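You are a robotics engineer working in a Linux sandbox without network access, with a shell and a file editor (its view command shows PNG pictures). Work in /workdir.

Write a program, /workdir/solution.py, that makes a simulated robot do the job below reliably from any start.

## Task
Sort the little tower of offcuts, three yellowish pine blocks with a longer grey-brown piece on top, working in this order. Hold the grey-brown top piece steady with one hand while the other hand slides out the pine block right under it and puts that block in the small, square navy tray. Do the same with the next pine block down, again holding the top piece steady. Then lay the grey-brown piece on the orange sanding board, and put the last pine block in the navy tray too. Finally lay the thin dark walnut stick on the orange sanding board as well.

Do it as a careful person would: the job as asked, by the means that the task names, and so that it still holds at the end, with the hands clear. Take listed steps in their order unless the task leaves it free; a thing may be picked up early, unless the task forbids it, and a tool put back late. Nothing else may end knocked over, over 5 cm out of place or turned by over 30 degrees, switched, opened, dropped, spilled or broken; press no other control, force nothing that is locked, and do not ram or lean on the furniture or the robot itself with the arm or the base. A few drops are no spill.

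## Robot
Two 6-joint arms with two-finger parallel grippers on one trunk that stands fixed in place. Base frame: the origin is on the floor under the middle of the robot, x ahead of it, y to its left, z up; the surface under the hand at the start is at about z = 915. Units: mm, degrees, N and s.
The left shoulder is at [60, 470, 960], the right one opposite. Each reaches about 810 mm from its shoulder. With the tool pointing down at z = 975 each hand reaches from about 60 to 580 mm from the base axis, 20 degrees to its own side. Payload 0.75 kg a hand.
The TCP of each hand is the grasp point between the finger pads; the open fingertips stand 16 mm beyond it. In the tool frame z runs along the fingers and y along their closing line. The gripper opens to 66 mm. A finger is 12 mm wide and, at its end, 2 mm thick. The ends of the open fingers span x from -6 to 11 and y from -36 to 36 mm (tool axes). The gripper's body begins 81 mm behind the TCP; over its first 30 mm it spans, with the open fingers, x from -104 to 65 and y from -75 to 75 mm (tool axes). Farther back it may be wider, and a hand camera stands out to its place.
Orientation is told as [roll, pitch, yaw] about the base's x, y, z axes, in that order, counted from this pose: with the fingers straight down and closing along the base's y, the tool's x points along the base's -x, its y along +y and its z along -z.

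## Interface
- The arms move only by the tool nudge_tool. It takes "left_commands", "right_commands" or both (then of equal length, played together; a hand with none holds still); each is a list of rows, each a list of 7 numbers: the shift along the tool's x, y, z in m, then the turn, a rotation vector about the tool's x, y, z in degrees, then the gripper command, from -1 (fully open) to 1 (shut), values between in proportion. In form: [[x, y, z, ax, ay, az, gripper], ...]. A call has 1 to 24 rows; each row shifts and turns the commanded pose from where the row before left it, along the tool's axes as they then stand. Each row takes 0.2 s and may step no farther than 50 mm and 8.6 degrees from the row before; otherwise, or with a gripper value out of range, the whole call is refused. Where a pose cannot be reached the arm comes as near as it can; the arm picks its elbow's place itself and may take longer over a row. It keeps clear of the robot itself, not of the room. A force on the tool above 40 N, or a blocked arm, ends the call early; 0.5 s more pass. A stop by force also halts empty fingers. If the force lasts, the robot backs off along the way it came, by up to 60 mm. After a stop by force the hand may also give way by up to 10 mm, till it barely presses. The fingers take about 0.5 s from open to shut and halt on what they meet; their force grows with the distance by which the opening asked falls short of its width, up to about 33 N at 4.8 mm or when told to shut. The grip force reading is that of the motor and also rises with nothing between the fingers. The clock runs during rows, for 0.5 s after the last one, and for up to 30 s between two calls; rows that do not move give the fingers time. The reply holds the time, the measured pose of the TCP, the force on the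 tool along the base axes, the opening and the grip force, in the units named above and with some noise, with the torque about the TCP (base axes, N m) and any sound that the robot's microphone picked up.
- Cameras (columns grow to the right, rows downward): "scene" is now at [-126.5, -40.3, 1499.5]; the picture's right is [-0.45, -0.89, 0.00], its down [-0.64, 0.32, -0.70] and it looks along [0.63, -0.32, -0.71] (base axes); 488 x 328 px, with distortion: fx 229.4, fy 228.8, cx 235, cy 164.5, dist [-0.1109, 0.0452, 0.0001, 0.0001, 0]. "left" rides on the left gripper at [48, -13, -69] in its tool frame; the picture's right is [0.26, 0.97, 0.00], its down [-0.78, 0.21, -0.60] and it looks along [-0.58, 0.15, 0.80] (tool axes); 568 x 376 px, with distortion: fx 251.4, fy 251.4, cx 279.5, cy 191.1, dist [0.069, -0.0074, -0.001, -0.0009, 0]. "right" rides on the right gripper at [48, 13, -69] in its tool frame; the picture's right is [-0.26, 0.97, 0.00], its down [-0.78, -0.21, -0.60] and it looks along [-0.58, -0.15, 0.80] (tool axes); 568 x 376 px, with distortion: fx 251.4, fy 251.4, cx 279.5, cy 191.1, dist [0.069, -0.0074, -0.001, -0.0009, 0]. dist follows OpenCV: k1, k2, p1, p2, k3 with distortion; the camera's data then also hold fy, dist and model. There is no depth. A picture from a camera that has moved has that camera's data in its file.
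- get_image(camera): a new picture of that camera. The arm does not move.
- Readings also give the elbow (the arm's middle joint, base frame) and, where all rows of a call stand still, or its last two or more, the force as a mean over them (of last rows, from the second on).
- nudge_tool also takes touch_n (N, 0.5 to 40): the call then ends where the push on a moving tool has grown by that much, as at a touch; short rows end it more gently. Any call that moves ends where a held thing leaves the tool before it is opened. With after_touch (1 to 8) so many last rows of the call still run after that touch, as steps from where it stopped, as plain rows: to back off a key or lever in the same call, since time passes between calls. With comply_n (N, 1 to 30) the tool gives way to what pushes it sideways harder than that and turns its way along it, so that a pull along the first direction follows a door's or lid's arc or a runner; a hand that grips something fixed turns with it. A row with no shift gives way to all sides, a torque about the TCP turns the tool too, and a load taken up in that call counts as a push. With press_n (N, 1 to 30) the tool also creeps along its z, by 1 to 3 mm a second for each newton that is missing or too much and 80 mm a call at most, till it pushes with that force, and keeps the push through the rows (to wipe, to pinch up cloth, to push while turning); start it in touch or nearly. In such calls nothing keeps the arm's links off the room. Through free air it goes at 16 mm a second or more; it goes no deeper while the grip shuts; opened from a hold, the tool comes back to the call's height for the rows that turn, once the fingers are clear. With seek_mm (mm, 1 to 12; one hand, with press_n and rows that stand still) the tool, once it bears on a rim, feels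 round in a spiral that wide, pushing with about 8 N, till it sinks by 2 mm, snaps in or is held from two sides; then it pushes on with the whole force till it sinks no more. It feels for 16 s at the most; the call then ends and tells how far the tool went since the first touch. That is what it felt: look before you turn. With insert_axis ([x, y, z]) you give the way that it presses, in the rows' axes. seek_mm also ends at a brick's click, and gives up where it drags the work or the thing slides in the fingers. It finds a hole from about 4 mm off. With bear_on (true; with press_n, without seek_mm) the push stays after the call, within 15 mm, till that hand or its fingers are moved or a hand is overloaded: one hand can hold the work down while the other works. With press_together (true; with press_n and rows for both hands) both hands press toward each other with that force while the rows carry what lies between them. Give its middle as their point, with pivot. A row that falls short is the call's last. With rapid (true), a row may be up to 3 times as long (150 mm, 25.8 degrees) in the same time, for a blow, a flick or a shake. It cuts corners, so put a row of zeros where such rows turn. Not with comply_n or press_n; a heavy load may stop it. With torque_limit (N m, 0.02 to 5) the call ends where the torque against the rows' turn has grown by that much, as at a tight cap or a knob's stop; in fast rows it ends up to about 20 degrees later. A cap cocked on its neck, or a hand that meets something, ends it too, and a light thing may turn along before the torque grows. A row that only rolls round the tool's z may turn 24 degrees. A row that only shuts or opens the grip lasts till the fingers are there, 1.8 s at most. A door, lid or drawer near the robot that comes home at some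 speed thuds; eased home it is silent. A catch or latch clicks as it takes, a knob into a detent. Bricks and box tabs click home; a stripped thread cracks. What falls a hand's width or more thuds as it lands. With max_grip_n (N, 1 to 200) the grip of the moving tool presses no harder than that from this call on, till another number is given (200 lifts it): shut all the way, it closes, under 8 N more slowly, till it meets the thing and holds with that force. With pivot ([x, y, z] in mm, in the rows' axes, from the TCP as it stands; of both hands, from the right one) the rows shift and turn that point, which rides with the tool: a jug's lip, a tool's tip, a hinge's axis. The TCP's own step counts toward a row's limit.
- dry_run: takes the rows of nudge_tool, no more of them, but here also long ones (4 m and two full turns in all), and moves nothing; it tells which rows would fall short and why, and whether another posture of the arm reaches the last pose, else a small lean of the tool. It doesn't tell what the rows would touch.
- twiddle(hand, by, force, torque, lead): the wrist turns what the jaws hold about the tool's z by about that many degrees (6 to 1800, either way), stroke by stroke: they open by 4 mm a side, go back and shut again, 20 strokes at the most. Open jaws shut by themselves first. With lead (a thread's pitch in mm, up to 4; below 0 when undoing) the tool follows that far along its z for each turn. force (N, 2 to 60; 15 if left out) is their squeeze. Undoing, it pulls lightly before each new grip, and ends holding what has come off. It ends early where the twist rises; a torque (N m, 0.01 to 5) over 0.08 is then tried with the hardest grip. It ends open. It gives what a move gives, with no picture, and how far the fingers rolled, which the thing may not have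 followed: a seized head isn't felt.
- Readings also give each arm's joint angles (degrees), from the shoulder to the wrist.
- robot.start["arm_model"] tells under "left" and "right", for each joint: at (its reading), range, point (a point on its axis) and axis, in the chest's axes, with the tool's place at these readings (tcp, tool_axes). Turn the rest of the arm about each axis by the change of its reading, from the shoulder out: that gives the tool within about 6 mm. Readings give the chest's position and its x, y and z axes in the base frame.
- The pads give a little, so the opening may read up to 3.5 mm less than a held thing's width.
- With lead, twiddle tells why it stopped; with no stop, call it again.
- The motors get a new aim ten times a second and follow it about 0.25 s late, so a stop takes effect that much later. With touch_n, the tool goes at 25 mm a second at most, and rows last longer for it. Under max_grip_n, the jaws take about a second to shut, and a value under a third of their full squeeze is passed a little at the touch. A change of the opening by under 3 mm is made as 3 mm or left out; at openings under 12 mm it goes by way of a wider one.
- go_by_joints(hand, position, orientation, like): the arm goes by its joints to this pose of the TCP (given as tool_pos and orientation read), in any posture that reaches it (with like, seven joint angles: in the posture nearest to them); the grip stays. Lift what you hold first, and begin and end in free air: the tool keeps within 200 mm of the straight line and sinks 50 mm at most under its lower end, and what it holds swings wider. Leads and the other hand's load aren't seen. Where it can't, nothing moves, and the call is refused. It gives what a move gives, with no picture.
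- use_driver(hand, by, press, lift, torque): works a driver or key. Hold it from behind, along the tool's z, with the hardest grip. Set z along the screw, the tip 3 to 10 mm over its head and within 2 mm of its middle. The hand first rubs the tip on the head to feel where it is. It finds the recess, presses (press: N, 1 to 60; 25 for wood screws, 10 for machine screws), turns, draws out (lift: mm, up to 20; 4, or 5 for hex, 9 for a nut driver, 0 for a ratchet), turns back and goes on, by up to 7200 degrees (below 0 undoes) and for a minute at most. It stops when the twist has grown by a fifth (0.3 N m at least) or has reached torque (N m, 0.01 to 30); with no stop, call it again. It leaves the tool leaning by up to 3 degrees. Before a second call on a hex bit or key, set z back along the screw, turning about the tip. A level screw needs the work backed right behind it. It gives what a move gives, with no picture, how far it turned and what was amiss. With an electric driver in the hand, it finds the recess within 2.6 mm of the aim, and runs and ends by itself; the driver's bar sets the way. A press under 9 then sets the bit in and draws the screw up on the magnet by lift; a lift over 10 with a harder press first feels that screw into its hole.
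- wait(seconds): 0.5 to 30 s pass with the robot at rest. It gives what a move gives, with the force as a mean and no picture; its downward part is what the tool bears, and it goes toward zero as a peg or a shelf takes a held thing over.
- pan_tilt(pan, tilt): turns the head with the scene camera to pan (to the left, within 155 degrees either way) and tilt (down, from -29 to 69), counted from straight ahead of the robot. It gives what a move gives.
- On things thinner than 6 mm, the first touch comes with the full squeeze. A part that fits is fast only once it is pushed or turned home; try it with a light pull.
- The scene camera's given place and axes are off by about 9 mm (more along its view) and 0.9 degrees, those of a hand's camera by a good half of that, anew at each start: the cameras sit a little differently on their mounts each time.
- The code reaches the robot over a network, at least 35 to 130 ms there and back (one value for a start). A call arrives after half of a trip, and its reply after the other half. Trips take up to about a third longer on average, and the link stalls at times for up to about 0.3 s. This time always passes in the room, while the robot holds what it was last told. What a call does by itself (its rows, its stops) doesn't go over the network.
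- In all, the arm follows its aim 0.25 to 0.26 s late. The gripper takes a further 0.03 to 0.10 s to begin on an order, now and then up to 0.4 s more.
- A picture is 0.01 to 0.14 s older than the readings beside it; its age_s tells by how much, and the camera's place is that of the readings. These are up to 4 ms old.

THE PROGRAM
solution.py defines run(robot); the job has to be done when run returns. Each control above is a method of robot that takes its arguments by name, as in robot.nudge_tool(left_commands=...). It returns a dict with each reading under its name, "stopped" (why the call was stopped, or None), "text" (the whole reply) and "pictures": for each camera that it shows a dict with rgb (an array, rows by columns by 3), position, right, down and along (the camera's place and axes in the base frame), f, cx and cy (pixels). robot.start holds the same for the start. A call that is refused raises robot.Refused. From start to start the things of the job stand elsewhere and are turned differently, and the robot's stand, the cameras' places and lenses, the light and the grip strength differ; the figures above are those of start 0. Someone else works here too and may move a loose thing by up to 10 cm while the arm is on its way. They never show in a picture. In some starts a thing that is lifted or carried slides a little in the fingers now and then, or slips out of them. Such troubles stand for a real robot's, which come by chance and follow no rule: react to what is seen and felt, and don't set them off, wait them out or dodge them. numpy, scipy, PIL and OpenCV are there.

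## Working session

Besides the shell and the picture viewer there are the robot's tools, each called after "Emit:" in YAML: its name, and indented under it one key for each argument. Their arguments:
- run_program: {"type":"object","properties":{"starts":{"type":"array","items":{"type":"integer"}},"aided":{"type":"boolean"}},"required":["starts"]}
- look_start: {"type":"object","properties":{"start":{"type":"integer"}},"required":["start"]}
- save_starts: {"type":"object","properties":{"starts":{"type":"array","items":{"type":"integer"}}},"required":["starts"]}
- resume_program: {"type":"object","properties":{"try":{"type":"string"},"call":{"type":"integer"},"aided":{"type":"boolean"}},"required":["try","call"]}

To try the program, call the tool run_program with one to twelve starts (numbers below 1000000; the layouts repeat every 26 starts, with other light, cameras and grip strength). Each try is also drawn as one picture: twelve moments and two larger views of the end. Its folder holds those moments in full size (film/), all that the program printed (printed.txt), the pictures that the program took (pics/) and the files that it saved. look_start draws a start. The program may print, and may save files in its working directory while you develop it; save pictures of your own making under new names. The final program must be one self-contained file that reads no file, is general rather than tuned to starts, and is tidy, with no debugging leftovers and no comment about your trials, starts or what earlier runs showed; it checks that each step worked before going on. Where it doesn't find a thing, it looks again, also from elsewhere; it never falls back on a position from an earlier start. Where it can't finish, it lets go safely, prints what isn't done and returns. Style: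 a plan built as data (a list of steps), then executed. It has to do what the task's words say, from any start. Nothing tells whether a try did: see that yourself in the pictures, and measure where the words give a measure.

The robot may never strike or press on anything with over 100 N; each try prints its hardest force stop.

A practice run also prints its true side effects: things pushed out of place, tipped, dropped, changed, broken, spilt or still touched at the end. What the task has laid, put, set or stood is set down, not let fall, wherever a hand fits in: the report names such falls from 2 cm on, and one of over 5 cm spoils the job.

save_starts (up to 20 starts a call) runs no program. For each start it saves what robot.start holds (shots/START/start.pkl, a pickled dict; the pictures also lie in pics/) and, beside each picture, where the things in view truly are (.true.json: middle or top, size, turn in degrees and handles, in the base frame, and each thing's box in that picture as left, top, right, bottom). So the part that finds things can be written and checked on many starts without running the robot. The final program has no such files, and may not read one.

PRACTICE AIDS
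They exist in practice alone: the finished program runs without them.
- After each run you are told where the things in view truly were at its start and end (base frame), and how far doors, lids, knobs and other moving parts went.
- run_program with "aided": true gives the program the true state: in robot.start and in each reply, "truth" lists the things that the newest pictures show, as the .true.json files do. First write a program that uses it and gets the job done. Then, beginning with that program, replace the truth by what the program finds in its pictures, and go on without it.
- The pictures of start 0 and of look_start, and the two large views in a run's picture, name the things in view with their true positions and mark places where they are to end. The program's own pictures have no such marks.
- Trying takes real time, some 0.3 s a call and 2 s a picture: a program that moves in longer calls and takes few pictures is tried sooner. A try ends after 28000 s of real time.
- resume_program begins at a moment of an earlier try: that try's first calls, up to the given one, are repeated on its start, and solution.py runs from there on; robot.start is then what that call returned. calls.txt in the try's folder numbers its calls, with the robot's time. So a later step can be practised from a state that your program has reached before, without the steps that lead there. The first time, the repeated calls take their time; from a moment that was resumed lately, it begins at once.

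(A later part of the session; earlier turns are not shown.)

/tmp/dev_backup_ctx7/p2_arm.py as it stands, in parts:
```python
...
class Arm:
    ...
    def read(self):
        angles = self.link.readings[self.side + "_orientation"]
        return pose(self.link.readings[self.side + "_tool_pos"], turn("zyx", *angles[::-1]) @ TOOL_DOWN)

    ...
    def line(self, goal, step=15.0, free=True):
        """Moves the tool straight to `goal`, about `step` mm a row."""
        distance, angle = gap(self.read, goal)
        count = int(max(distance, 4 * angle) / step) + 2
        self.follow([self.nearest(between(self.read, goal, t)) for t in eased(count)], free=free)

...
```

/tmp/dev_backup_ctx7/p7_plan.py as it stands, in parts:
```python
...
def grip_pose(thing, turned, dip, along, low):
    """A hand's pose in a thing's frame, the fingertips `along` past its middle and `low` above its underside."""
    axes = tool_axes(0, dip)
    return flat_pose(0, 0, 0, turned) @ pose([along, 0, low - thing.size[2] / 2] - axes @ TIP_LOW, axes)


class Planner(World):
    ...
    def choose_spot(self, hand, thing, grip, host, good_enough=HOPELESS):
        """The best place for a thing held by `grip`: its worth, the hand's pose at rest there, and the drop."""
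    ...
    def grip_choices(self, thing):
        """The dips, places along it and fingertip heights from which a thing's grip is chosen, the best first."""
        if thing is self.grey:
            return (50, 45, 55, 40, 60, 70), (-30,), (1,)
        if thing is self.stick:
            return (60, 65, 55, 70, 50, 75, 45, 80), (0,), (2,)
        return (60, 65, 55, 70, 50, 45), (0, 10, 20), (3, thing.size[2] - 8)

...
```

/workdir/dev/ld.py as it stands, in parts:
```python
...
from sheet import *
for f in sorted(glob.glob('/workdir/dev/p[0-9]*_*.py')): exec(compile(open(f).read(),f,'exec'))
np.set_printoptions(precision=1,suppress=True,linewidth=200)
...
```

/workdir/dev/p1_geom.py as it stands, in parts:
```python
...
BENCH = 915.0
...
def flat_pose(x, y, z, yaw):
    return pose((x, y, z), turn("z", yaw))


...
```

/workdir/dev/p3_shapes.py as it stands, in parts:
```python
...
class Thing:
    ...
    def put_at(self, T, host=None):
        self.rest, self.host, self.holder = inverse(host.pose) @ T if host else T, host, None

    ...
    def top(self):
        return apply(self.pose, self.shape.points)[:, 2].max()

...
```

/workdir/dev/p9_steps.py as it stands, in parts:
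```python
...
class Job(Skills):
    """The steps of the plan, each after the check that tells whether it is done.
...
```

```bash
cd /workdir; cat dev/p7_plan.py; awk '$1>=120 && $1<=150' runs/025_start1062/moves.txt | cut -c1-200
```

```text
# ------------------------------------------------- choosing grips and places

AMPLE, HOPELESS = 8.0, -20.0
RELEASE_GAP = 9


def best_of(options, worth):
    """Of (cost, option) pairs, the best figure of worth less cost, and its option. Worth ends at AMPLE."""
    best = (-np.inf, None)
    for cost, option in sorted(options, key=lambda pair: pair[0]):
        if AMPLE - cost <= best[0]:
            break
        best = max(best, (min(worth(option), AMPLE) - cost, option), key=lambda pair: pair[0])
    return best


def grip_pose(thing, turned, dip, along, low):
    """A hand's pose in a thing's frame, the fingertips `along` past its middle and `low` above its underside."""
    axes = tool_axes(0, dip)
    return flat_pose(0, 0, 0, turned) @ pose([along, 0, low - thing.size[2] / 2] - axes @ TIP_LOW, axes)


class Planner(World):
    """Chooses poses by their worth: roughly the millimetres that they have to spare."""

    def worth(self, hand, T, opening, skip, rise, needed=HOPELESS):
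        """The worth of a hand's pose that is reached from `rise` above it; a stretched arm is less steady.

        Figures below `needed` are only upper bounds.
        """
        strain = (0.03 * max(0, hand.stretch(shifted(T, (0, 0, rise))) - STRETCHED)
                  + 0.25 * max(0, hand.stretch(T) - FULL_STRETCH + 2))
        figure = AMPLE
        if figure - strain > needed:
            figure = min(figure, self.clearance(hand, hand.leaned(T), opening, skip))
        if figure - strain > needed:
            spare = hand.spare(hand.reading(T)) - 4
            figure = min(figure, 0.8 * spare, 8 * spare)
        return figure - strain

    def spots(self, hand, thing, host):
        """Where a thing could rest on a host, as (cost, (pose with x along the hand's heading, drop))."""
        on_it = [t for t in self.pile(host)[1:] if t is not thing]
        straight = hand.bearing_to(host.place)
        if host is self.tray:
            floor = max([host.place[2] + TrayShape.FLOOR] + [t.top for t in on_it])
            middle, lane, price = (on_it[-1] if on_it else host).place, 0, 0.12
            choices = itertools.product(range(-66, 67, 6), (-6, -3, 0, 3, 6), (-5, 0, 5), (0, 5, 10, 15))
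        else:
            floor = host.place[2] + host.size[2] / 2
            middle, lane, price = host.place, -35 if on_it else 28, 0.04
            choices = itertools.product(range(-60, 61, 15), range(-45, 16, 15), range(-56, 57, 14), (0,))
        for swing, forward, side, drop in choices:
            at = flat_pose(*middle[:2], floor + thing.size[2] / 2, straight + swing) @ pose((forward, side, 0))
            yield 0.015 * abs(swing) + price * np.hypot(forward, side - lane) + 0.45 * drop, (at, drop)

    def margin(self, thing, T, host):
        """How well a thing at T would lie within its host's bounds, and apart from what else is there."""
        corners = apply(inverse(host.pose) @ T, thing.shape.points)
        if host is self.tray:
            return host.shape.within(corners).min() + 2
        apart = [t.shape.clearance(apply(inverse(t.pose) @ T, thing.shape.skin(15))).min() - 10
                 for t in self.pile(host)[1:] if t is not thing]
        return min([(host.size[:2] / 2 - np.abs(corners[:, :2])).min() - 10] + apart)

    def choose_spot(self, hand, thing, grip, host, good_enough=HOPELESS):
        """The best place for a thing held by `grip`: its worth, the hand's pose at rest there, and the drop."""
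        facing = flat_pose(0, 0, 0, 0 if ahead(grip)[0] > 0 else 180)
        skip = [thing] + ([host] if host is self.board else self.pile(host)[1:])
        known, opening = [good_enough], thing.size[1] + RELEASE_GAP

        def worth(option):
            cost, at, drop = option
            at = shifted(at @ facing, (0, 0, drop))
            figure = self.margin(thing, at, host)
            if figure - cost > known[0]:
                figure = min(figure, self.worth(hand, at @ grip, opening, skip, host.size[2], known[0] + cost))
                known[0] = max(known[0], min(figure, AMPLE) - cost)
            return figure

        options = [(cost, (cost, *spot)) for cost, spot in self.spots(hand, thing, host) if AMPLE - cost > good_enough]
        figure, option = best_of(options, worth)
        return (figure, option[1] @ facing @ grip, option[2]) if figure > good_enough else (-np.inf, None, None)

    def grip_choices(self, thing):
        """The dips, places along it and fingertip heights from which a thing's grip is chosen, the best first."""
        if thing is self.grey:
            return (50, 45, 55, 40, 60, 70), (-30,), (1,)
        if thing is self.stick:
            return (60, 65, 55, 70, 50, 75, 45, 80), (0,), (2,)
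        return (60, 65, 55, 70, 50, 45), (0, 10, 20), (3, thing.size[2] - 8)

    def choose_grip(self, hand, thing, host):
        """The grip and opening that serve best both to pick a thing up and to put it on its host."""
        def pick_worth(grip):
            openings = [(0.06 * (FULL_OPENING - w), w) for w in (FULL_OPENING, thing.size[1] + 22, thing.size[1] + 13)]
            return best_of(openings, lambda w: self.worth(hand, thing.pose @ grip, w, self.pile(thing), 40))

        choices, options, best = self.grip_choices(thing), [], (HOPELESS, None)
        for turned, *choice in itertools.product((0, 180), *choices):
            grip = grip_pose(thing, turned, *choice)
            swing = gap(hand.here, thing.pose @ grip)[1]
            unusual = np.abs(np.subtract(choice, [values[0] for values in choices])) @ [0.05, 0.06, 0.15]
            options.append((unusual + 0.012 * max(0, swing - 60), grip))
        for cost, grip in sorted(options, key=lambda pair: pair[0]):
            figure = pick_worth(grip)[0]
            if figure - cost > best[0]:
                figure = min(figure, self.choose_spot(hand, thing, grip, host, best[0] + cost)[0])
                best = max(best, (figure - cost, grip), key=lambda pair: pair[0])
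        if best[1] is None:
            self.lost += [host, thing.host or thing]
            raise Trouble(f"no grip takes the {thing.name} to the {host.name}")
        return best[1], pick_worth(best[1])[1]

    def end_grip(self, block, dips, eagerness, lowest):
        """The left hand's grip on the end of a block in the tower that best misses what is above and below.

        Returns it with the room that it has. `eagerness` is what each millimetre farther in is worth,
        and `lowest` is the least height of the fingertips above the block's underside.
        """
        profile = np.vstack([np.linspace(a, b, 30) for a, b in ((KNEE, TIP_LOW), (TIP_LOW, TIP_HIGH),
                                                                (TIP_HIGH, ROOT_HIGH))]) * [1, 0, 1]
        shifts = np.mgrid[-6:40:0.7, 0:1, lowest:12:0.7].reshape(3, -1).T
        neighbours = [t for t in {self.grey, *self.pile(block)} if t is not block]
        options = []
        for dip in dips:
            grip = grip_pose(block, 0, dip, -block.size[0] / 2, 0)
            points = apply(grip, profile) + shifts[:, None]
            rooms = [-block.shape.clearance(points).min(axis=1), np.full(len(shifts), 5.0)]
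            rooms += [t.shape.clearance(apply(inverse(t.pose) @ block.pose, points)).min(axis=1) for t in neighbours]
            camera = apply(block.pose @ grip @ MOUNTS["left"], CAMERA_CASE.points)[:, 2].min()
            room = np.min(rooms + [camera + shifts[:, 2] - BENCH - 3], axis=0)
            best = np.argmax(room + eagerness * shifts[:, 0])
            options.append((room[best], shifted(grip, shifts[best])))
        room, grip = max(options, key=lambda pair: pair[0])
        return grip, room
121 204.9 left nudge_tool 18 [ 565.4   87.  1006.3] h-78.8 d54.8 r0.4 aim-read [ 0.7 -3.2 10.4] w 28.8 F [-26.8, 16.9, -6.8]
122 206.1 left nudge_tool 3 [ 565.3   84.8 1004.2] h-78.4 d54.7 r0.2 aim-read [-1.6 -1.7 25.5] w 28.8 F [7.8, -4.1, 0.2]
123 207.1 left nudge_tool 2 [ 565.6   84.5 1003.1] h-78.3 d54.7 r0.1 aim-read [-1.2  0.  23.8] w 28.8 F [8.0, -4.2, -0.2]
125 208.9 left nudge_tool 3 [ 565.4   84.7 1003.8] h-78.9 d54.6 r0.7 aim-read [-1.4  1.3 36.8] w 28.8 F [0.8, 0.0, -6.8]
126 209.9 left nudge_tool 2 [ 565.3   85.2 1004.6] h-79.0 d54.5 r0.8 aim-read [-0.9 -0.8 21.7] w 28.8 F [-4.3, 3.5, -3.0]
127 212.5 left nudge_tool 10 [569.8  83.4 947.5] h-79.0 d60.4 r0.9 aim-read [ 0.3 -3.1  9.7] w 28.8 F [-29.0, 18.5, -5.9]
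128 213.4 left nudge_tool 2 [569.7  83.5 948.2] h-79.1 d60.4 r1.0 aim-read [ 0.5 -1.6 22.3] w 28.8 F [10.4, -5.3, 1.1]
129 215.8 left nudge_tool 9 [567.5  82.3 938.1] h-79.2 d60.1 r0.9 aim-read [-0.1 -3.1 24.6] w 28.8 F [-7.4, 4.3, -5.0]
130 216.8 left nudge_tool 2 [567.   82.5 938.3] h-79.3 d60.2 r0.8 aim-read [ 1.2 -1.8 22.7] w 28.8 F [-11.7, 7.1, -6.2]
131 218.2 left nudge_tool 3 [566.7  82.5 938.7] h-79.3 d60.3 r0.8 aim-read [ 1.5 -1.8 22.3] w 38.8 F [-14.7, 8.4, -6.0]
132 221.0 left nudge_tool 11 [ 564.7   82.3 1014.7] h-79.2 d53.5 r1.1 aim-read [-1.9  2.4 34.4] w 38.8 F [30.0, -18.5, 6.8]
133 222.4 left nudge_tool 3 [ 565.2   82.3 1015.2] h-78.9 d53.4 r1.2 aim-read [-2.4  2.4 33.9] w 65.7 F [-4.9, 3.3, -1.6]
134 223.2 left go_by_joints 0 [ 564.5   82.6 1014.9] h-79.0 d53.6 r1.0 aim-read None w 65.7 F [-15.7, 9.0, -8.0]
135 224.4 left nudge_tool 3 [ 564.6   83.  1015.2] h-79.0 d53.6 r1.0 aim-read [-1.  -0.6 20.5] w 65.7 F [-13.2, 8.1, -7.1]
136 226.9 left nudge_tool 9 [ 557.   121.5 1044.5] h-78.8 d53.1 r1.0 aim-read [-4.2  3.4 31.2] w 65.7 F [30.1, -15.9, 6.5]
137 227.9 left nudge_tool 2 [ 556.9  121.6 1040. ] h-78.8 d53.3 r0.7 aim-read [-2.1  0.4 22.9] w 65.7 F [20.6, -10.9, 6.8]
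139 230.4 left nudge_tool 3 [ 556.8  121.6 1039.6] h-78.7 d53.2 r0.8 aim-read [-2.   0.3 22.6] w 45.9 F [7.8, -4.0, 0.2]
140 233.7 left nudge_tool 11 [ 417.4  101.3 1021.7] h-90.1 d28.2 r-0.0 aim-read [-2.6 -0.  21.3] w 45.9 F [18.0, -7.7, -0.5]
141 235.1 left nudge_tool 4 [ 417.4  102.  1012.1] h-90.0 d28.0 r-0.1 aim-read [1.9 0.2 2.2] w 45.9 F [2.4, -1.5, 6.6]
142 236.1 left nudge_tool 2 [ 417.2  101.9 1012.2] h-90.1 d27.9 r-0.1 aim-read [-0.2  0.  12.1] w 45.9 F [3.2, -3.1, 0.6]
144 240.0 left nudge_tool 10 [416.2  66.2 962. ] h-89.8 d27.9 r-0.5 aim-read [ 2.5 -3.8  6.3] w 45.9 F [-11.0, 8.5, 2.8]
145 241.2 left nudge_tool 3 [417.8  65.1 963.5] h-89.5 d27.4 r-0.0 aim-read [ 2.1 -1.2 14.5] w 45.9 F [0.9, 0.1, -0.3]
146 242.2 left nudge_tool 2 [417.9  65.1 963.6] h-89.7 d27.4 r0.2 aim-read [ 1.  -1.1 13.8] w 45.9 F [1.2, -0.5, -0.6]
148 244.5 left nudge_tool 6 [416.6  47.2 944.1] h-89.9 d28.0 r-0.1 aim-read [ 3.  -3.9  7.1] w 45.9 F [-11.0, 10.5, 2.9]
149 245.8 left nudge_tool 3 [417.3  46.2 945.5] h-89.8 d27.6 r-0.0 aim-read [ 3.3 -1.6 15.5] w 45.9 F [-0.3, 1.0, -2.2]
150 247.0 left nudge_tool 3 [417.5  46.1 945.8] h-89.9 d27.6 r0.3 aim-read [ 4.  -1.8 15.4] w 45.9 F [-5.4, 3.9, -0.8]
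```

```bash
cd /workdir; awk '$1>=246 && $1<=282' runs/025_start1062/moves.txt | cut -c1-150; grep -h push_tray runs/02[45]_*/log.txt; cat dev/faults.py; cat dev/fault_table.txt
```

```text
247 404.8 right nudge_tool 23 [ 201.5 -451.2 1180.7] h9.2 d89.5 r-0.5 aim-read [-5.8 -0.8  1.5] w 66.0 F [8.2, 3.2, 9.8]
248 405.8 right nudge_tool 2 [ 201.2 -451.3 1180.6] h9.2 d89.5 r-0.5 aim-read [-1.6 -0.3  2.6] w 66.0 F [-0.7, 0.7, -5.8]
249 406.9 left nudge_tool 3 [ 230.4  399.8 1180.5] h-19.8 d89.5 r-0.1 aim-read [-0.6  0.1  1.6] w 65.7 F [0.5, 0.2, -1.0]
250 411.4 left nudge_tool 19 [ 444.5  143.9 1023.3] h-37.1 d65.4 r0.3 aim-read [ 1.8 -3.2  7.1] w 65.7 F [-12.7, 11.6, -4.7]
251 412.4 left nudge_tool 2 [ 444.4  143.7 1023.6] h-37.1 d65.4 r0.3 aim-read [-0.   0.2 13.4] w 65.7 F [-1.2, 1.4, -1.6]
253 414.4 left nudge_tool 3 [ 443.9  143.9 1023.7] h-37.2 d65.6 r0.1 aim-read [-0.   0.2 13.4] w 0.0 F [5.4, -4.8, 3.0]
254 418.4 left nudge_tool 17 [ 531.1   76.  1003.6] h-37.3 d65.3 r-0.1 aim-read [ 2.5 -0.   9.2] w 0.0 F [-21.9, 18.8, -9.0]
255 419.4 left nudge_tool 2 [ 531.8   75.2 1004.4] h-37.3 d65.0 r-0.1 aim-read [-0.4  0.9 19.8] w 0.0 F [9.8, -10.3, 4.8]
256 421.2 left nudge_tool 6 [533.1  75.7 977.1] h-37.2 d64.6 r-0.1 aim-read [ 0.4  2.5 30.7] w 0.0 F [24.9, -21.2, 3.8]
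257 422.4 left nudge_tool 3 [532.1  76.5 972.6] h-37.4 d65.1 r-0.2 aim-read [ 0.2  0.3 20. ] w 0.0 F [0.7, -0.9, -1.9]
258 423.6 left nudge_tool 3 [532.1  76.1 975.7] h-37.3 d65.0 r-0.3 aim-read [ 1.3 -0.3 21.2] w 0.0 F [-7.9, 5.2, -4.5]
259 424.6 left nudge_tool 2 [532.2  76.  975.9] h-37.3 d64.9 r-0.3 aim-read [ 0.7 -0.3 20.1] w 0.0 F [5.7, -6.0, 1.3]
260 427.8 left nudge_tool 13 [509.9  72.8 978.4] h-37.3 d64.6 r0.2 aim-read [-3.3 -1.1 27.4] w 0.0 F [22.4, -18.7, 4.9]
261 428.8 left nudge_tool 2 [509.8  72.8 978.2] h-37.3 d64.5 r0.2 aim-read [ 1.  -0.3 19.5] w 0.0 F [-6.6, 5.1, -4.5]
262 431.4 left nudge_tool 10 [ 518.3   74.5 1022.1] h-37.4 d64.5 r-0.2 aim-read [ 0.9 -0.7  9. ] w 0.0 F [-14.2, 12.2, -4.8]
263 433.9 left nudge_tool 10 [ 432.9  141.2 1033.5] h-37.6 d64.3 r0.0 aim-read [-3.8  1.5 19.8] w 0.0 F [15.7, -13.9, 4.3]
264 435.5 left nudge_tool 3 [ 431.9  141.1 1034.2] h-37.6 d64.2 r0.0 aim-read [-2.8  1.6 19.1] w 66.0 F [14.2, -13.5, 3.2]
267 438.6 left nudge_tool 3 [ 431.2  141.4 1034. ] h-37.6 d64.2 r0.0 aim-read [-2.3  1.3 19.1] w 66.0 F [12.5, -12.5, 2.5]
268 440.1 left nudge_tool 4 [ 434.6  166.4 1044.4] h-38.1 d70.1 r-0.1 aim-read [ 2.1 -1.   6.1] w 66.0 F [-13.9, 11.3, -8.6]
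269 441.1 left nudge_tool 2 [ 434.5  166.3 1044.5] h-38.1 d70.1 r0.0 aim-read [-0.6  0.4 12.6] w 66.0 F [1.4, -2.9, -0.3]
271 443.0 left nudge_tool 3 [ 434.7  166.2 1044.8] h-38.1 d70.1 r-0.0 aim-read [-0.7  0.4 12.4] w 0.0 F [1.1, -1.4, -0.4]
272 447.4 left nudge_tool 19 [ 521.9   73.5 1004.8] h-37.8 d70.0 r0.3 aim-read [ 0.3 -1.8  8.4] w 0.0 F [-24.0, 22.7, -10.1]
273 448.4 left nudge_tool 2 [ 521.5   73.6 1009.9] h-37.8 d69.8 r0.3 aim-read [-0.1 -0.1 15. ] w 0.0 F [-11.8, 10.0, -6.4]
274 450.4 left nudge_tool 7 [521.6  73.7 974.4] h-38.0 d69.9 r-0.2 aim-read [-0.2  0.7 32.1] w 0.0 F [26.0, -24.6, 5.7]
275 451.4 left nudge_tool 2 [521.5  74.  976.6] h-38.0 d70.0 r-0.2 aim-read [ 0.4 -1.2 18. ] w 0.0 F [-14.5, 13.6, -7.6]
276 453.6 left nudge_tool 8 [509.9  71.7 975.7] h-37.8 d69.9 r0.1 aim-read [-2.8 -0.9 30.2] w 0.0 F [24.6, -22.8, 5.3]
277 454.6 left nudge_tool 2 [509.4  72.4 976.5] h-37.7 d70.0 r0.1 aim-read [ 0.8 -1.5 19. ] w 0.0 F [-14.1, 13.1, -8.2]
278 457.2 left nudge_tool 10 [ 516.8   73.  1019.7] h-37.7 d69.7 r-0.0 aim-read [-1.4  3.2 33.3] w 0.0 F [4.6, -3.9, -4.1]
279 459.8 left nudge_tool 10 [ 430.5  141.  1030.2] h-37.6 d69.6 r0.2 aim-read [-3.2  0.6 21.3] w 0.0 F [16.1, -14.8, 5.5]
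280 461.4 left nudge_tool 3 [ 430.3  141.1 1030.4] h-37.6 d69.6 r0.2 aim-read [-3.   0.5 21.1] w 66.0 F [10.4, -8.7, -0.3]
282 462.8 left nudge_tool 3 [ 430.   141.1 1030.5] h-37.6 d69.5 r0.2 aim-read [-2.8  0.5 20.9] w 66.0 F [8.9, -7.8, -0.3]
[33 57s]   push_tray   asked [ 1. -0.  0.] x 21 got [20.9 -1.3 -0. ] yaw -89 room 6.5
[33 57s]   push_tray   asked [ 1. -0.  0.] x 53 got [54.6 -2.6 -0. ] yaw 3 room 7.0
[259 420s]   push_tray   asked [-1.  -0.1 -0. ] x 27 got [-21.6  -1.8   0. ] yaw 4 room -4.3
[32 58s]   push_tray   asked [ 1.   0.2 -0. ] x 11 got [10.9  1.4 -0. ] yaw -166 room 8.3
[137 222s]   push_tray   asked [1.  0.2 0. ] x 7 got [3.9 0.9 0. ] yaw -79 room 4.6
[33 59s]   push_tray   asked [ 1.  -0.1  0. ] x 9 got [ 7.6 -0.8 -0. ] yaw -93 room 7.2
[31 59s]   push_tray   asked [1.  0.2 0. ] x 49 got [48.2  5.   0. ] yaw -79 room 5.7
[265 436s]   push_tray   asked [-1.  -0.2 -0. ] x 21 got [-11.6  -2.   -0. ] yaw -80 room -5.3
[281 461s]   push_tray   asked [-1.  -0.2 -0. ] x 10 got [-2.1 -0.3 -0. ] yaw -80 room -7.0

# ---- fault injection, development only
_STICKS = {0: [282, -185], 1: [394, -275], 2: [453, -205], 3: [459, -321], 4: [338, -289], 5: [425, -346], 6: [348, -318], 7: [357, -180], 8: [333, -225], 9: [392, -277], 10: [293, -373], 11: [374, -148], 12: [399, -329], 13: [353, -126], 14: [317, -309], 15: [385, -341], 16: [499, -241], 17: [426, -15], 18: [376, -157], 19: [275, -187], 20: [287, -200], 21: [334, -384], 22: [369, -151], 23: [299, -194], 24: [361, -243], 25: [321, -240]}
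exec(compile(FAULT_TABLE, 'faults', 'exec'))
_S['ctx'] = []
def _ctx(name):
    old = getattr(Job, name)
    def new(self, *a, **k):
        _S['ctx'].append(':'.join([name] + [getattr(x, 'name', getattr(x, 'side', ''))[:3] for x in a if hasattr(x, 'name') or hasattr(x, 'side')]))
        try: return old(self, *a, **k)
        finally: _S['ctx'].pop()
    setattr(Job, name, new)
for _n in ('steady', 'nip', 'slide_out', 'put', 'pick', 'lay', 'close_in', 'set_down'): _ctx(_n)
def _due(kind):
    for f in _S['faults']:
        if f[0] == kind and f[3] > 0 and all(c in _S['ctx'] for c in f[2].split()):
            th = getattr(_S['job'], f[1])
            if kind == 'slip' and not th.holder: continue
            f[3] -= 1
            if f[3] == 0: return f, th
    return None, None
_fo = Arm.follow
def _fo2(self, path, *a, **k):
    f, th = _due('move')
    if f:
        _log('#### FAKE MOVE', f); th.rest = shifted(th.rest @ flat_pose(0, 0, 0, f[6]), (f[4], f[5], 0))
    f, th = _due('slip')
    if f:
        _fo(self, path[:max(1, len(path) // 2)], *a, **k); h = th.holder
        _log('#### FAKE SLIP', f, th.place); h.fingers(th.size[1] + 12); h.fingers(0); self.link.check_grips()
    return _fo(self, path, *a, **k)
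Arm.follow = _fo2
_main0 = run
def run(robot):
    p = [t['centre'] for t in robot.start.get('truth', []) if t['name'] == 'short walnut trim']
    k = min(_STICKS, key=lambda k: np.hypot(*np.subtract(_STICKS[k], p[0][:2]))) if p else None
    _S['faults'] = [list(f) for f in FAULTS.get(k, [])]
    _main0(robot)
FAULTS = {
 5: [('slip','top','lay:lef:nav',4), ('slip','grey','lay:rig:san',4)],
 8: [('slip','stick','lay:rig:san',5), ('slip','grey','lay:rig:san',5)],
 21: [('slip','grey','steady:top',14), ('slip','middle','slide_out:mid set_down:lef',1)],
 24: [('slip','top','put:top:nav lay:lef:nav',1), ('move','board','lay:rig:san',1,50,-80,35)],
}
```

```bash
cd /workdir; python - <<'E'
import re,glob
for f in sorted(glob.glob('runs/02[45]_*/log.txt')):
    m=0;line=''
    for l in open(f):
        if ' held ' in l and 'moved' in l:
            v=[float(x) for x in re.findall(r'-?\d+\.?\d*',l.split('moved')[1].split(' w ')[0])]
            k=max(map(abs,v))
            if k>m: m=k;line=l.strip()
    print(f[5:18],m,line[:120])
E
```

```text
024_start1040 4.8 [212 341s]    held grey-brown piece ['0.74', '0.75', '0.46'] moved [ 0.6 -0.2 -2.9] [-0.3 -4.8  0.3] w 38.9
024_start1043 3.5 [201 396s]    held grey-brown piece ['0.82', '0.82', '0.82'] moved [-0.3 -0.   1.3] [-0.4 -3.5  0.1] w 38.9
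024_start1044 2.6 [221 350s]    held grey-brown piece ['0.86'] moved [-0.2  0.1  1.6] [-0.2 -2.6 -0.4] w 38.9
024_start1045 1.3 [254 472s]    held bottom pine block ['0.87'] moved [ 0.7 -0.1  1.3] [ 0.1 -0.5  0.2] w 28.8
024_start1046 5.7 [114 194s]    held top pine block ['0.93'] moved [ 0.4 -0.1 -5.7] [-0.4 -2.6 -0.4] w 28.6
024_start1049 3.9 [264 490s]    held bottom pine block ['0.88'] moved [-0.4 -0.  -3.9] [-0.1  0.8  0.4] w 28.7
024_start1055 2.5 [112 196s]    held top pine block ['0.96'] moved [ 1.6 -0.2 -0.6] [-0.2 -2.5 -0.2] w 29.0
024_start1057 5.2 [265 393s]    held grey-brown piece ['0.74', '0.74', '0.74'] moved [ 0.3  0.  -1.7] [-0.  -5.2  0.1] w 38.9
024_start1058 7.7 [206 338s]    held grey-brown piece ['0.53', '0.80', '0.06'] moved [ 0.8 -0.  -3.6] [-0.  -7.7  0. ] w 38.9
024_start1059 3.9 [95 162s]    held top pine block ['0.98'] moved [ 0.3 -0.2 -3.9] [-0.2 -1.5 -0.2] w 28.8
024_start1060 1.2 [204 347s]    held grey-brown piece ['0.83', '0.84', '0.84'] moved [0.7 0.3 0.5] [-0.3 -1.2 -0.5] w 39.0
024_start1061 2.3 [122 246s]    held grey-brown piece ['0.76', '0.30', '0.41'] moved [-2.3  0.1 -0.8] [-0.1 -0.  -0.1] w 38.9
025_start1041 1.0 [161 253s]    held grey-brown piece ['0.83', '0.83', '0.83'] moved [-0.5  0.1 -1. ] [-0.2 -0.3 -0.2] w 38.9
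025_start1042 2.4 [281 500s]    held walnut stick ['0.88'] moved [ 1.1  0.3 -2.4] [-0.1  0.3 -0.6] w 10.6
025_start1047 3.5 [103 169s]    held top pine block ['0.96'] moved [ 0.8  0.1 -1.4] [ 0.2 -3.5  0. ] w 28.9
025_start1048 3.2 [104 222s]    held top pine block ['0.96'] moved [ 0.9 -0.2 -3.2] [-0.3 -2.3 -0.2] w 28.7
025_start1050 1.9 [219 356s]    held grey-brown piece ['0.86'] moved [ 0.7 -0.   0.8] [-0.3 -1.9 -0.2] w 39.1
025_start1051 2.5 [281 491s]    held walnut stick ['0.90'] moved [-0.1 -0.3 -2.5] [ 0.4  1.3 -0.5] w 10.8
025_start1052 3.0 [101 192s]    held top pine block ['0.90'] moved [-0.2  0.1 -1.3] [-0.3 -3.  -0.3] w 29.0
025_start1053 3.3 [223 350s]    held grey-brown piece ['0.84', '0.84', '0.84'] moved [ 0.1 -0.1 -0.9] [-0.2 -3.3 -0.2] w 39.2
025_start1054 3.2 [202 345s]    held grey-brown piece ['0.85', '0.36', '0.39'] moved [-0.6  0.1  1.5] [ 0.2 -3.2 -0.2] w 38.9
025_start1056 3.1 [242 395s]    held grey-brown piece ['0.72', '0.72', '0.72'] moved [ 0.3 -0.  -1.7] [ 0.  -3.1 -0.1] w 38.9
025_start1062 2.3 [339 555s]    held walnut stick ['0.87'] moved [-2.3  0.1  0.5] [ 0.1 -0.1  0. ] w 10.8
025_start1063 1.8 [204 389s]    held middle pine block ['0.87'] moved [-0.4  0.  -1.8] [-0.1 -0.5 -0.2] w 28.9
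```

```bash
cd /workdir; python - <<'E'
import re,glob,numpy as np
trays={}
import json
for d in sorted(glob.glob('runs/02[45]_*')):
    L=open(d+'/log.txt').read()
    m=re.findall(r'spot worth (\S+) \[\s*(\S+)\s+(\S+)\s+(\S+)\].*?drop (\d+)',L)
    m=[x for x in m if float(x[2])>-60 and float(x[1])>450][:1]
    w,x,y,z,dr=map(float,m[0])
    dist=np.hypot(x-60,y-470)
    st=np.hypot(dist-200*np.cos(np.radians(50)),200*np.sin(np.radians(50)))
    trays[d]=(st,dist,x,y,w,dr,L.count('STOP'))
for d,v in sorted(trays.items(),key=lambda kv:kv[1]): print(d[5:],np.round(v,1))
E
cat dev/p6_world.py
```

```text
025_start1041 [491.1 595.1 543.4 122.9   5.6   0.    0. ]
024_start1059 [495.3 599.5 547.5 121.    3.3   0.    0. ]
025_start1047 [516.  621.3 602.7 167.6   5.3   0.    0. ]
024_start1057 [520.1 625.6 607.  166.4   4.8   0.    0. ]
025_start1053 [528.6 634.5 538.5  53.3   2.1   0.    0. ]
024_start1046 [529.  634.9 520.9  33.4   2.3   0.    0. ]
025_start1062 [533.1 639.2 567.   80.8   6.    0.    1. ]
025_start1056 [535.3 641.5 557.6  65.2   2.3   5.    0. ]
024_start1044 [537.6 643.8 525.4  25.1   3.    5.    0. ]
025_start1050 [538.5 644.8 524.   22.3   1.9   0.    0. ]
024_start1058 [ 5.410e+02  6.474e+02  6.185e+02  1.425e+02 -1.000e-01  0.000e+00
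  0.000e+00]
025_start1051 [ 5.482e+02  6.550e+02  5.373e+02  2.150e+01 -6.000e-01  0.000e+00
  0.000e+00]
024_start1040 [548.7 655.5 543.1  27.    3.1   0.    0. ]
025_start1054 [552.5 659.4 551.2  30.1   1.1   0.    0. ]
024_start1055 [557.9 665.  550.8  21.3   1.1   5.    0. ]
025_start1042 [ 5.701e+02  6.777e+02  5.930e+02  5.150e+01 -4.000e-01  0.000e+00
  0.000e+00]
025_start1048 [573.9 681.6 579.2  28.4  -2.3  10.    0. ]
025_start1052 [ 5.740e+02  6.817e+02  5.427e+02 -1.140e+01 -5.000e-01  0.000e+00
  0.000e+00]
024_start1060 [ 5.771e+02  6.849e+02  6.232e+02  8.020e+01 -3.000e-01  0.000e+00
  0.000e+00]
024_start1049 [585.5 693.6 532.9 -37.4  -6.9  15.    1. ]
025_start1063 [589.5 697.8 594.6  21.6  -3.9  15.    5. ]
024_start1061 [ 5.978e+02  7.064e+02  6.077e+02  2.390e+01 -6.000e-01  0.000e+00
  0.000e+00]
024_start1045 [608.  716.9 659.4  76.7  -9.8  15.    0. ]
024_start1043 [611.4 720.4 671.1  88.5 -10.1  15.    0. ]

# ------------------------------------------------------------ what lies where

WORK_MIDDLE, WORK_RADIUS = np.array([480.0, -80.0, BENCH]), 430
FINE_FIT, SURE_FIT, GOOD_FIT, FAIR_FIT = 0.86, 0.75, 0.58, 0.5
CORE = np.mgrid[-0.4:0.4:9j, -0.4:0.4:3j, -0.15:0.15:2j].reshape(3, -1).T


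def doubt_of(*spreads):
    return np.diag(np.square(np.concatenate(spreads, dtype=float)))


class World:
    """The hands, the head and the things of the job, kept up to date from the pictures by a Kalman filter.

    Its `doubt` covers the flaws of each viewer, and the pose of each thing that lies on the bench.
    """

    def __init__(self, robot):
        self.link = Link(robot)
        self.left, self.right, self.head = Hand(self.link, "left"), Hand(self.link, "right"), Head(self.link)
        self.viewers = [self.left, self.right, self.head]
        self.top = Thing("top pine block", "pine", (100, 30, 18))
        self.middle = Thing("middle pine block", "pine", (85, 30, 15))
        self.bottom = Thing("bottom pine block", "pine", (85, 30, 12))
        self.grey = Thing("grey-brown piece", "grey", (130, 40, 12))
        self.stick = Thing("walnut stick", "walnut", (110, 12, 10), end_colour="sawn walnut")
        self.board = Thing("sanding board", "orange", (215, 160, 18))
        self.tray = Thing("navy tray", "navy", (137, 127, 55), TrayShape())
        self.things = [self.bottom, self.middle, self.top, self.grey, self.tray, self.board, self.stick]
        self.lost = []
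        height = self.bottom.size[2] / 2
        for thing in (self.middle, self.top, self.grey):
            thing.host, thing.rest = self.bottom, pose((0, 0, height + thing.size[2] / 2))
            height += thing.size[2]
        self.seats = {thing: thing.rest for thing in (self.middle, self.top, self.grey)}
        self.doubt = doubt_of(*[viewer.SPREAD for viewer in self.viewers], np.zeros(6 * len(self.things)))
        ends = np.cumsum([len(viewer.SPREAD) for viewer in self.viewers] + [6] * len(self.things))
        self.slots = dict(zip(self.viewers + self.things, np.split(np.arange(len(self.doubt)), ends)))

    def other(self, hand):
        return self.right if hand is self.left else self.left

    def pile(self, thing):
        """A thing and all that stand together with it, from the lowest up."""
        base = thing.host or thing
        return [base] + sorted((t for t in self.things if t.host is base), key=lambda t: t.rest[2, 3])

    def placed(self, but=()):
        return {t: t.pose for t in self.things if t not in but and (t.host or t).rest is not None}

    def pile_at(self, base, at):
        """The poses of a pile's things, with its base at the pose `at`.

        The tray is so nearly square that a quarter turn only means that its sides have been mistaken.
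        """
        mistaken = base is self.tray and base.rest is not None
        back = flat_pose(0, 0, 0, 90 * round((yaw_of(base.pose) - yaw_of(at)) / 90) if mistaken else 0)
        return {t: at if t is base else at @ back @ t.rest for t in self.pile(base)}

    def floor_under(self, thing, place):
        """The height of what a thing would come to lie on, if it were let down at this place."""
        under = [t for t in self.placed([thing]) if not t.holder and t.covers(place)]
        tops = [t.place[2] + TrayShape.FLOOR if t is self.tray else t.top for t in under]
        return max([BENCH] + [top for top in tops if top < place[2] + 3])

    def overlaps(self, thing, T):
        """Whether a thing at T would be where another piece is known to be."""
        core = apply(T, CORE * thing.size)
        return any(t.shape.clearance(apply(inverse(at), core)).min() < -1
                   for t, at in self.placed([self.tray, *self.pile(thing)]).items() if not t.holder)

    def plainly_shows(self, view, thing, T):
        """Whether a piece at T is mostly in view and has its colour there, which no other known piece explains."""
        core, others = apply(T, CORE * thing.size), self.placed([thing])
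        seen = core[view.shows(core) & ~view.hidden(core, [(t.shape, at) for t, at in others.items()], 0)]
        if len(seen) < len(core) / 2 or sample(view.likeness[thing.colour], view.pixels(seen)[None]).mean() < 0.68:
            return False
        return all(view.hidden(3 * seen - 2 * view.eye[:3, 3], [(t.shape, at)], 1).mean() < 0.8
                   for t, at in others.items() if t.colour == thing.colour)

    def loosen(self, who, keep, spread):
        """Lets the last six entries of someone's doubt fade to the share `keep`, and adds new doubt to them."""
        slots = self.slots[who][-6:]
        self.doubt[slots] *= keep
        self.doubt[:, slots] *= keep
        self.doubt[slots, slots] += np.square(spread)

    def view(self, viewer, near):
        """A new picture. The passing flaws have faded with the change of posture since the last one."""
        change = np.inf if viewer.last_posture is None else np.abs(viewer.posture - viewer.last_posture).max()
        keep, viewer.last_posture = 0.9 * np.exp(-change / 30), viewer.posture
        viewer.flaws[-6:] *= keep
        self.loosen(viewer, keep, viewer.SPREAD[-6:] * np.sqrt(1 - keep ** 2))
        view = viewer.view().balance(near, [(t.shape, T) for t, T in self.placed().items()], viewer.tints)
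        if viewer.held:
            self.look_at_held(viewer, view)
        return view

    def influence(self, viewer, base):
        """How the entries of the doubt bear on a fit's change of camera and thing."""
        H = np.zeros((12, len(self.doubt)))
        H[:6, self.slots[viewer]] = viewer.sensitivity()
        H[np.arange(6, 12), self.slots[base]] = 1
        return H

    def fit_doubt(self, viewer, base, loose, afresh=False):
        """The doubt for a fit. With `afresh`, nothing that was known of the thing's pose counts."""
        H = self.influence(viewer, base)
        doubt = doubt_of(np.zeros(6), base.spread(9, 5), *loose.values())
        known = 6 if afresh else 12
        doubt[:known, :known] = H[:known] @ self.doubt @ H[:known].T
        return doubt

    def new_fit(self, viewer, view, base, loose, at):
        """A fit that starts with the base at the pose `at`. The contents of tray and board are left out."""
        poses = self.pile_at(base, at)
        group = {t: T for t, T in poses.items() if t is base or (base is self.bottom and t not in loose)}
        groups = [group] + [{t: poses.get(t, t.pose)} for t in loose]
        return Fit(view, viewer.here[:3, 3], groups, {**self.placed([viewer.held, base]), **poses})

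    def seek(self, viewer, view, base, loose, near, radius):
        """Fits for the likely places of a base within `radius` of `near`."""
        yaw = -90 if base.rest is None else yaw_of(base.pose)
        level = near[2] if base.fallen else BENCH + base.size[2] / 2
        layout = self.new_fit(viewer, view, base, loose, flat_pose(0, 0, level, 0)).groups[0]
        places = search(view, layout, self.placed([viewer.held, *self.pile(base)]), near, radius)
        places = [flat_pose(*at[:2, 3], level, yaw + wrap(yaw_of(at) - yaw, 180)) for at in places]
        doubt = self.fit_doubt(viewer, base, loose, afresh=True)
        places = [at for at in places if not self.overlaps(base, at)][:4]
        return [self.new_fit(viewer, view, base, loose, at).run(doubt) for at in places]

    def convinces(self, fit, base):
        """Whether a fit is enough to tell where a thing is. One side of it does not show that it lies elsewhere."""
        at = fit.poses[base]
        elsewhere = base.rest is None or gap(at, base.pose)[0] > 30
        if fit.overall < GOOD_FIT or (elsewhere and fit.one_sided) or self.overlaps(base, at):
            return False
        return not base.fallen or self.plainly_shows(fit.view.displaced(fit.camera_move), base, at)

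    def absorb(self, viewer, fit, loose, afresh):
        """Takes in what a fit has shown."""
        base = next(iter(fit.groups[0]))
        if afresh:
            self.loosen(base, 0, base.spread(60, 20))
            if not fit.polish(self.fit_doubt(viewer, base, loose)).overall:
                return
        H, true, poses = self.influence(viewer, base), fit.camera_move @ viewer.here, fit.poses
        expected = H @ self.doubt @ H.T
        gain = self.doubt @ H.T @ np.linalg.pinv(expected, 1e-10, hermitian=True)
        self.doubt -= gain @ (expected - fit.doubt_left[:12, :12]) @ gain.T
        self.doubt = (self.doubt + self.doubt.T) / 2
        change = gain @ fit.change[:12]
        for other in self.viewers:
            other.flaws += change[self.slots[other]]
        for other in self.placed([base]):
            if not other.host and not other.holder:
                other.rest = other.rest @ as_pose(change[self.slots[other]])
        viewer.believe(true)
        for thing, T in self.pile_at(base, poses[base]).items():
            thing.put_at(T, thing.host)
        for thing in loose:
            if fit.quality[thing] > 0.5 and fit.shown[thing] > 15:
                if thing.holder:
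                    thing.holder.take(thing, poses[thing])
                else:
                    thing.put_at(poses[thing], thing.host)

    def spot(self, viewer, view, thing, near, radius):
        """Searches a view for a thing; one that has fallen may lie on something else, and on its side."""
        found = []
        for _ in range(1 + thing.fallen):
            places = [near]
            if thing.fallen:
                floors = {BENCH, round(self.board.top), round(self.floor_under(thing, near))}
                places = [np.r_[near[:2], floor + thing.size[2] / 2] for floor in floors]
            fits = [fit for place in places for fit in self.seek(viewer, view, thing, {}, place, radius)]
            found += [(fit.overall * fit.merit, fit, thing.size[2]) for fit in fits
                      if self.convinces(fit, thing) and fit.standing > 0.8 and fit.merit > 0.3]
            if thing.fallen:
                thing.roll_over()
        if found:
            _, fit, height = max(found, key=lambda entry: entry[0])
            if height != thing.size[2]:
                thing.roll_over()
            self.absorb(viewer, fit, {}, afresh=True)
            thing.surety = 0.0
        return bool(found)

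    def survey(self, things, viewers, near=WORK_MIDDLE, radius=WORK_RADIUS):
        """Searches for things with one viewer after another; returns those that none of them shows."""
        missing = list(things)
        for viewer in viewers:
            view = self.view(viewer, near)
            for thing in list(missing):
                before = viewer.here
                if self.spot(viewer, view, thing, near, radius):
                    view = view.displaced(viewer.here @ inverse(before))
                    missing.remove(thing)
            if not missing:
                break
        return missing

    def glimpse(self, hand, thing, loose=None, trust=0.15):
        """Corrects the hand's pose and the place of a thing's pile from a new picture; returns the fit or None.

        `loose` gives the spreads of those things that may have moved by themselves.
        `trust` is how much better another place has to fit than the one where the pile is thought to be.
        """
        base, loose = thing.host or thing, loose or {}
        view = self.view(hand, base.place)
        self.loosen(base, 1, (0.2, 0.2, 0, 0, 0, 0.1))
        expected = self.new_fit(hand, view, base, loose, base.pose).run(self.fit_doubt(hand, base, loose))
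        fits = [expected]
        if expected.overall < SURE_FIT or expected.standing < 0.7 or not trust:
            fits += self.seek(hand, view, base, loose, base.place, 150)
            doubt = self.fit_doubt(hand, base, loose, afresh=True)
            fits += [self.new_fit(hand, view, base, loose, base.pose @ flat_pose(0, 0, 0, yaw)).run(doubt)
                     for yaw in ((0, 90) if base is self.tray else (0,))]
        fits = [fit for fit in fits if self.convinces(fit, base) or (fit is expected and fit.overall > FAIR_FIT)]
        fits = [fit for fit in fits if gap(fit.poses[base], base.pose)[1] < 60 or fit.standing > base.surety]
        best = max(fits, default=None, key=lambda fit: fit.standing + (trust + 0.02) * (fit is expected)
                   - trust * gap(fit.poses[base], base.pose)[1] / 150)
        if not base.fallen and (not best or best.overall < FINE_FIT):
            bolder = self.rethink(hand, view, base, loose, max(fit.standing for fit in [expected, *fits]) + 0.12)
            best, expected = bolder or best, bolder or expected
        if best:
            self.absorb(hand, best, loose, afresh=best is not expected)
            base.surety = max(base.surety, best.standing)
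        return best

    def rethink(self, hand, view, base, loose, standing):
        """Tries whether the hand's flaws have been misjudged; if so, returns a fit that beats the given standing."""
        doubt, slots = self.doubt.copy(), self.slots[hand]
        self.doubt[slots, slots] += np.square(0.7 * hand.SPREAD)
        fit = self.new_fit(hand, view, base, loose, base.pose).run(self.fit_doubt(hand, base, loose))
        well_seen = fit.overall > SURE_FIT and sum(fit.shown.values()) >= 60
        if well_seen and fit.standing > standing and self.convinces(fit, base):
            return fit
        self.doubt = doubt

    def look(self, hand, thing, loose=None, trust=0.15):
        fit = self.glimpse(hand, thing, loose, trust)
        if not fit:
            self.lost.append(thing.host or thing)
            raise Trouble(f"the {hand.side} camera does not show the {thing.name} where it should be")
        return fit

    def look_at_held(self, hand, view):
        """Sees how the held thing lies in the fingers now."""
        held, fingers = hand.held, view.blockers[:-1]
        view.blockers, fits = fingers, []
        for spread in ((2, 0.7, 1.5, 1, 2, 1), (6, 0.7, 4, 1, 6, 1), (12, 0.7, 7, 1, 14, 1)):
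            fits.append(Fit(view, held.place, [{held: held.pose}], {}).run(doubt_of(np.zeros(6), spread)))
            if fits[-1].overall > 0.85:
                break
        best = max(fits, key=lambda fit: fit.standing + 0.1 * (fit is fits[0]))
        if best.overall > 0.68:
            held.rest = inverse(hand.here) @ best.poses[held]
        view.blockers = fingers + [(held.shape, held.pose)]

    def clearance(self, hand, T, opening, skip=()):
        """How near the hand at T would come to anything; the fingertips may go down to the bench."""
        fingers, body = (apply(T, points) for points in hand_skin(hand.side, round(opening)))
        least = body[:, 2].min() - BENCH
        for thing in self.things:
            if thing not in skip and np.linalg.norm(thing.place - T[:3, 3]) < 300:
                back = inverse(thing.pose)
                reaching_in = thing is self.tray and thing.shape.within(apply(back, T[:3, 3])) > 0
                room = thing.shape.room if reaching_in else thing.shape.clearance
                least = min(least, room(apply(back, fingers)).min(), thing.shape.clearance(apply(back, body)).min())
        other = self.other(hand)
        if np.linalg.norm(other.here[:3, 3] - T[:3, 3]) < 350:
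            both = apply(inverse(other.here), np.vstack([fingers[::3], body]))
            least = min(least, min(shape.clearance(both).min() for shape, _ in other.solids()) - 10)
        return least
```

```bash
cd /workdir; cat > /tmp/reach.py <<'E'
import pickle,sys,numpy as np,os
os.environ['OMP_NUM_THREADS']='1'
src=''.join(open(f).read() for f in sorted(__import__('glob').glob('/workdir/dev/p[0-9]*_*.py')))
exec(src)
class R: start=pickle.load(open('/workdir/shots/0/start.pkl','rb'))
for yaw in (0,20,45,70):
  out=[]
  for dist in (700,720,730,740,750,760):
    job=Job(R)
    b=np.radians(-33)
    job.tray.put_at(flat_pose(60+dist*np.cos(b),470+dist*np.sin(b),job.tray.size[2]/2+BENCH if 0 else BENCH,yaw))
    job.board.put_at(flat_pose(650,-250,924,0)); job.stick.put_at(flat_pose(350,-300,920,0))
    job.bottom.put_at(flat_pose(420,0,921,-90))
    job.top.put_at(flat_pose(420,110,924,-90))
    best=-99
    for turned,*choice in itertools.product((0,),*job.grip_choices(job.top)):
        f=job.choose_spot(job.left,job.top,grip_pose(job.top,turned,*choice),job.tray,max(best,-40))[0]
        best=max(best,f)
    out.append(round(best,1))
  print(yaw,out,flush=True)
E
grep -n "class TrayShape" -A32 dev/p3_shapes.py; grep -n "class Thing" -A62 dev/p3_shapes.py; time python /tmp/reach.py
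```

```text
40:class TrayShape(Shape):
41-    """The open tray. Seen at a glancing angle its walls mirror the bench, and show no outline."""
42-
43-    FLOOR, RIM = -24.5, 27.5
44-
45-    def __init__(self):
46-        super().__init__(np.vstack([self.ring(112, 103, 5, -self.RIM), self.ring(137, 127, 14, self.RIM - 4),
47-                                    self.ring(136, 126, 14, self.RIM)]),
48-                         creases_round(np.array([63, 58, self.RIM]), 9))
49-
50-    def outline(self, eye):
51-        sight = eye - self.edges[:, 0]
52-        squarely = (self.near_face[:, :3] * sight).sum(axis=1) > 0.4 * np.linalg.norm(sight, axis=1)
53-        on_rim = self.edges[..., 2] > 0
54-        return super().outline(eye) & (on_rim.all(axis=1) | (~on_rim.any(axis=1) & squarely))
55-
56-    @staticmethod
57-    def ring(length, width, radius, z):
58-        angles = np.radians(np.arange(0, 91, 30))
59-        corner = [length / 2 - radius, width / 2 - radius] + radius * np.c_[np.cos(angles), np.sin(angles)]
60-        return np.array([[sx * x, sy * y, z] for sx in (-1, 1) for sy in (-1, 1) for x, y in corner])
61-
62-    def within(self, points):
63-        """How far inside the walls the points lie."""
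64-        rise = np.clip((points[..., 2:] - self.FLOOR) / (self.RIM - self.FLOOR), 0, 1)
65-        beyond = np.abs(points[..., :2]) - ([53, 48] + 9 * rise - 8)
66-        return 8 - np.linalg.norm(np.maximum(beyond, 0), axis=-1) - np.minimum(beyond.max(axis=-1), 0)
67-
68-    def room(self, points):
69-        """The clearance of points that reach in from above."""
70-        return np.maximum(self.within(points), points[..., 2] - self.RIM)
71-
72-    def hides(self, eye, points, grow=0.0):
95:class Thing:
96-    """A thing of the job, with its length along the x of its pose.
97-
98-    It lies on the bench, or else it goes along with the `host` that it lies on or the `holder` that has it.
99-    Its `surety` is the best standing of a fit since it was found; it takes a better one to turn it right round.
100-    """
101-
102-    def __init__(self, name, colour, size, shape=None, end_colour=None):
103-        self.name, self.colour, self.end_colour = name, colour, end_colour or colour
104-        self.size, self.shape = np.array(size, float), shape or block(size)
105-        self.rest, self.host, self.holder, self.fallen, self.surety = None, None, None, False, 0.0
106-
107-    def roll_over(self):
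108-        """From now on it is taken to lie on its other long face."""
109-        self.size = self.size[[0, 2, 1]]
110-        self.shape = block(self.size)
111-
112-    def spread(self, shift, yaw):
113-        """The spread of its pose. Only what has fallen can be tilted or at an unknown height."""
114-        return np.array([shift, shift, 7 * self.fallen, 7 * self.fallen, 8 * self.fallen, yaw])
115-
116-    @property
117-    def pose(self):
118-        if self.holder:
119-            return self.holder.here @ self.rest
120-        return self.host.pose @ self.rest if self.host else self.rest
121-
122-    def put_at(self, T, host=None):
123-        self.rest, self.host, self.holder = inverse(host.pose) @ T if host else T, host, None
124-
125-    @property
126-    def place(self):
127-        return self.pose[:3, 3]
128-
129-    @property
130-    def top(self):
131-        return apply(self.pose, self.shape.points)[:, 2].max()
132-
133-    def covers(self, point):
134-        return np.all(np.abs(apply(inverse(self.pose), point)[:2]) < self.size[:2] / 2)
135-
136-
137-# A finger in the tool's frame, with y counted outward from half the opening.
138-TIP_LOW, TIP_HIGH, TIP_OUTER = np.array([[8.3, 0, 16], [-1.4, 0, 16], [7.9, 2.3, 16]])
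139-ROOT_HIGH, ROOT_OUTER, KNEE = np.array([[-26, 7.2, -42], [18.9, 28.7, -42], [18.6, 6.5, -38]])
140-FINGER_BLADE = np.array([TIP_LOW, TIP_HIGH, TIP_OUTER, [-1.4, 2.3, 16], ROOT_HIGH, ROOT_OUTER, KNEE,
141-                         [-26, 28.7, -42]])
142-FINGER_ROOT = np.array([[x, y, z] for y in (6.5, 31) for x, z in
143-                        [(18.6, -38), (27, -47), (27, -58), (17, -81), (-26, -81), (-32, -60), (-26, -42)]])
144-
145-# The hand's camera as it is meant to sit, and the rails, bracket and wrist behind the fingers.
146-LEFT_MOUNT = pose([47.8, -12.8, -69.2], Rotation.from_matrix(
147-    [[0.256, -0.7757, -0.5769], [0.9667, 0.2056, 0.1525], [0, -0.5967, 0.8025]]).as_matrix())
148-MOUNTS = {"left": LEFT_MOUNT, "right": np.diag([1, -1, 1, 1.0]) @ LEFT_MOUNT @ np.diag([-1, 1, 1, 1.0])}
149-CAMERA_CASE = box((-9, -9, -17), (9, 9, 0))
150-HAND_BODY = [box((-28, -75, -108), (24, 75, -81)), box((-104, -25, -135), (-28, 25, -81)),
151-             box((-32, -32, -220), (32, 32, -108))]
152-
153-
154-def on_finger(points, side, opening):
155-    return (np.asarray(points) + [0, opening / 2, 0]) * [1, side, 1]
156-
157-
0 [np.float64(-2.3), np.float64(-5.8), np.float64(-8.3), np.float64(-13.0), np.float64(-17.8), np.float64(-22.7)]
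20 [np.float64(-4.4), np.float64(-5.7), np.float64(-9.5), np.float64(-13.7), np.float64(-18.5), np.float64(-22.8)]
45 [np.float64(-0.0), np.float64(-4.2), np.float64(-7.5), np.float64(-11.6), np.float64(-16.5), np.float64(-19.5)]
70 [np.float64(-0.3), np.float64(-4.4), np.float64(-7.5), np.float64(-11.6), np.float64(-16.5), np.float64(-19.5)]
real	5m24.409s
user	5m24.161s
sys	0m0.108s
```

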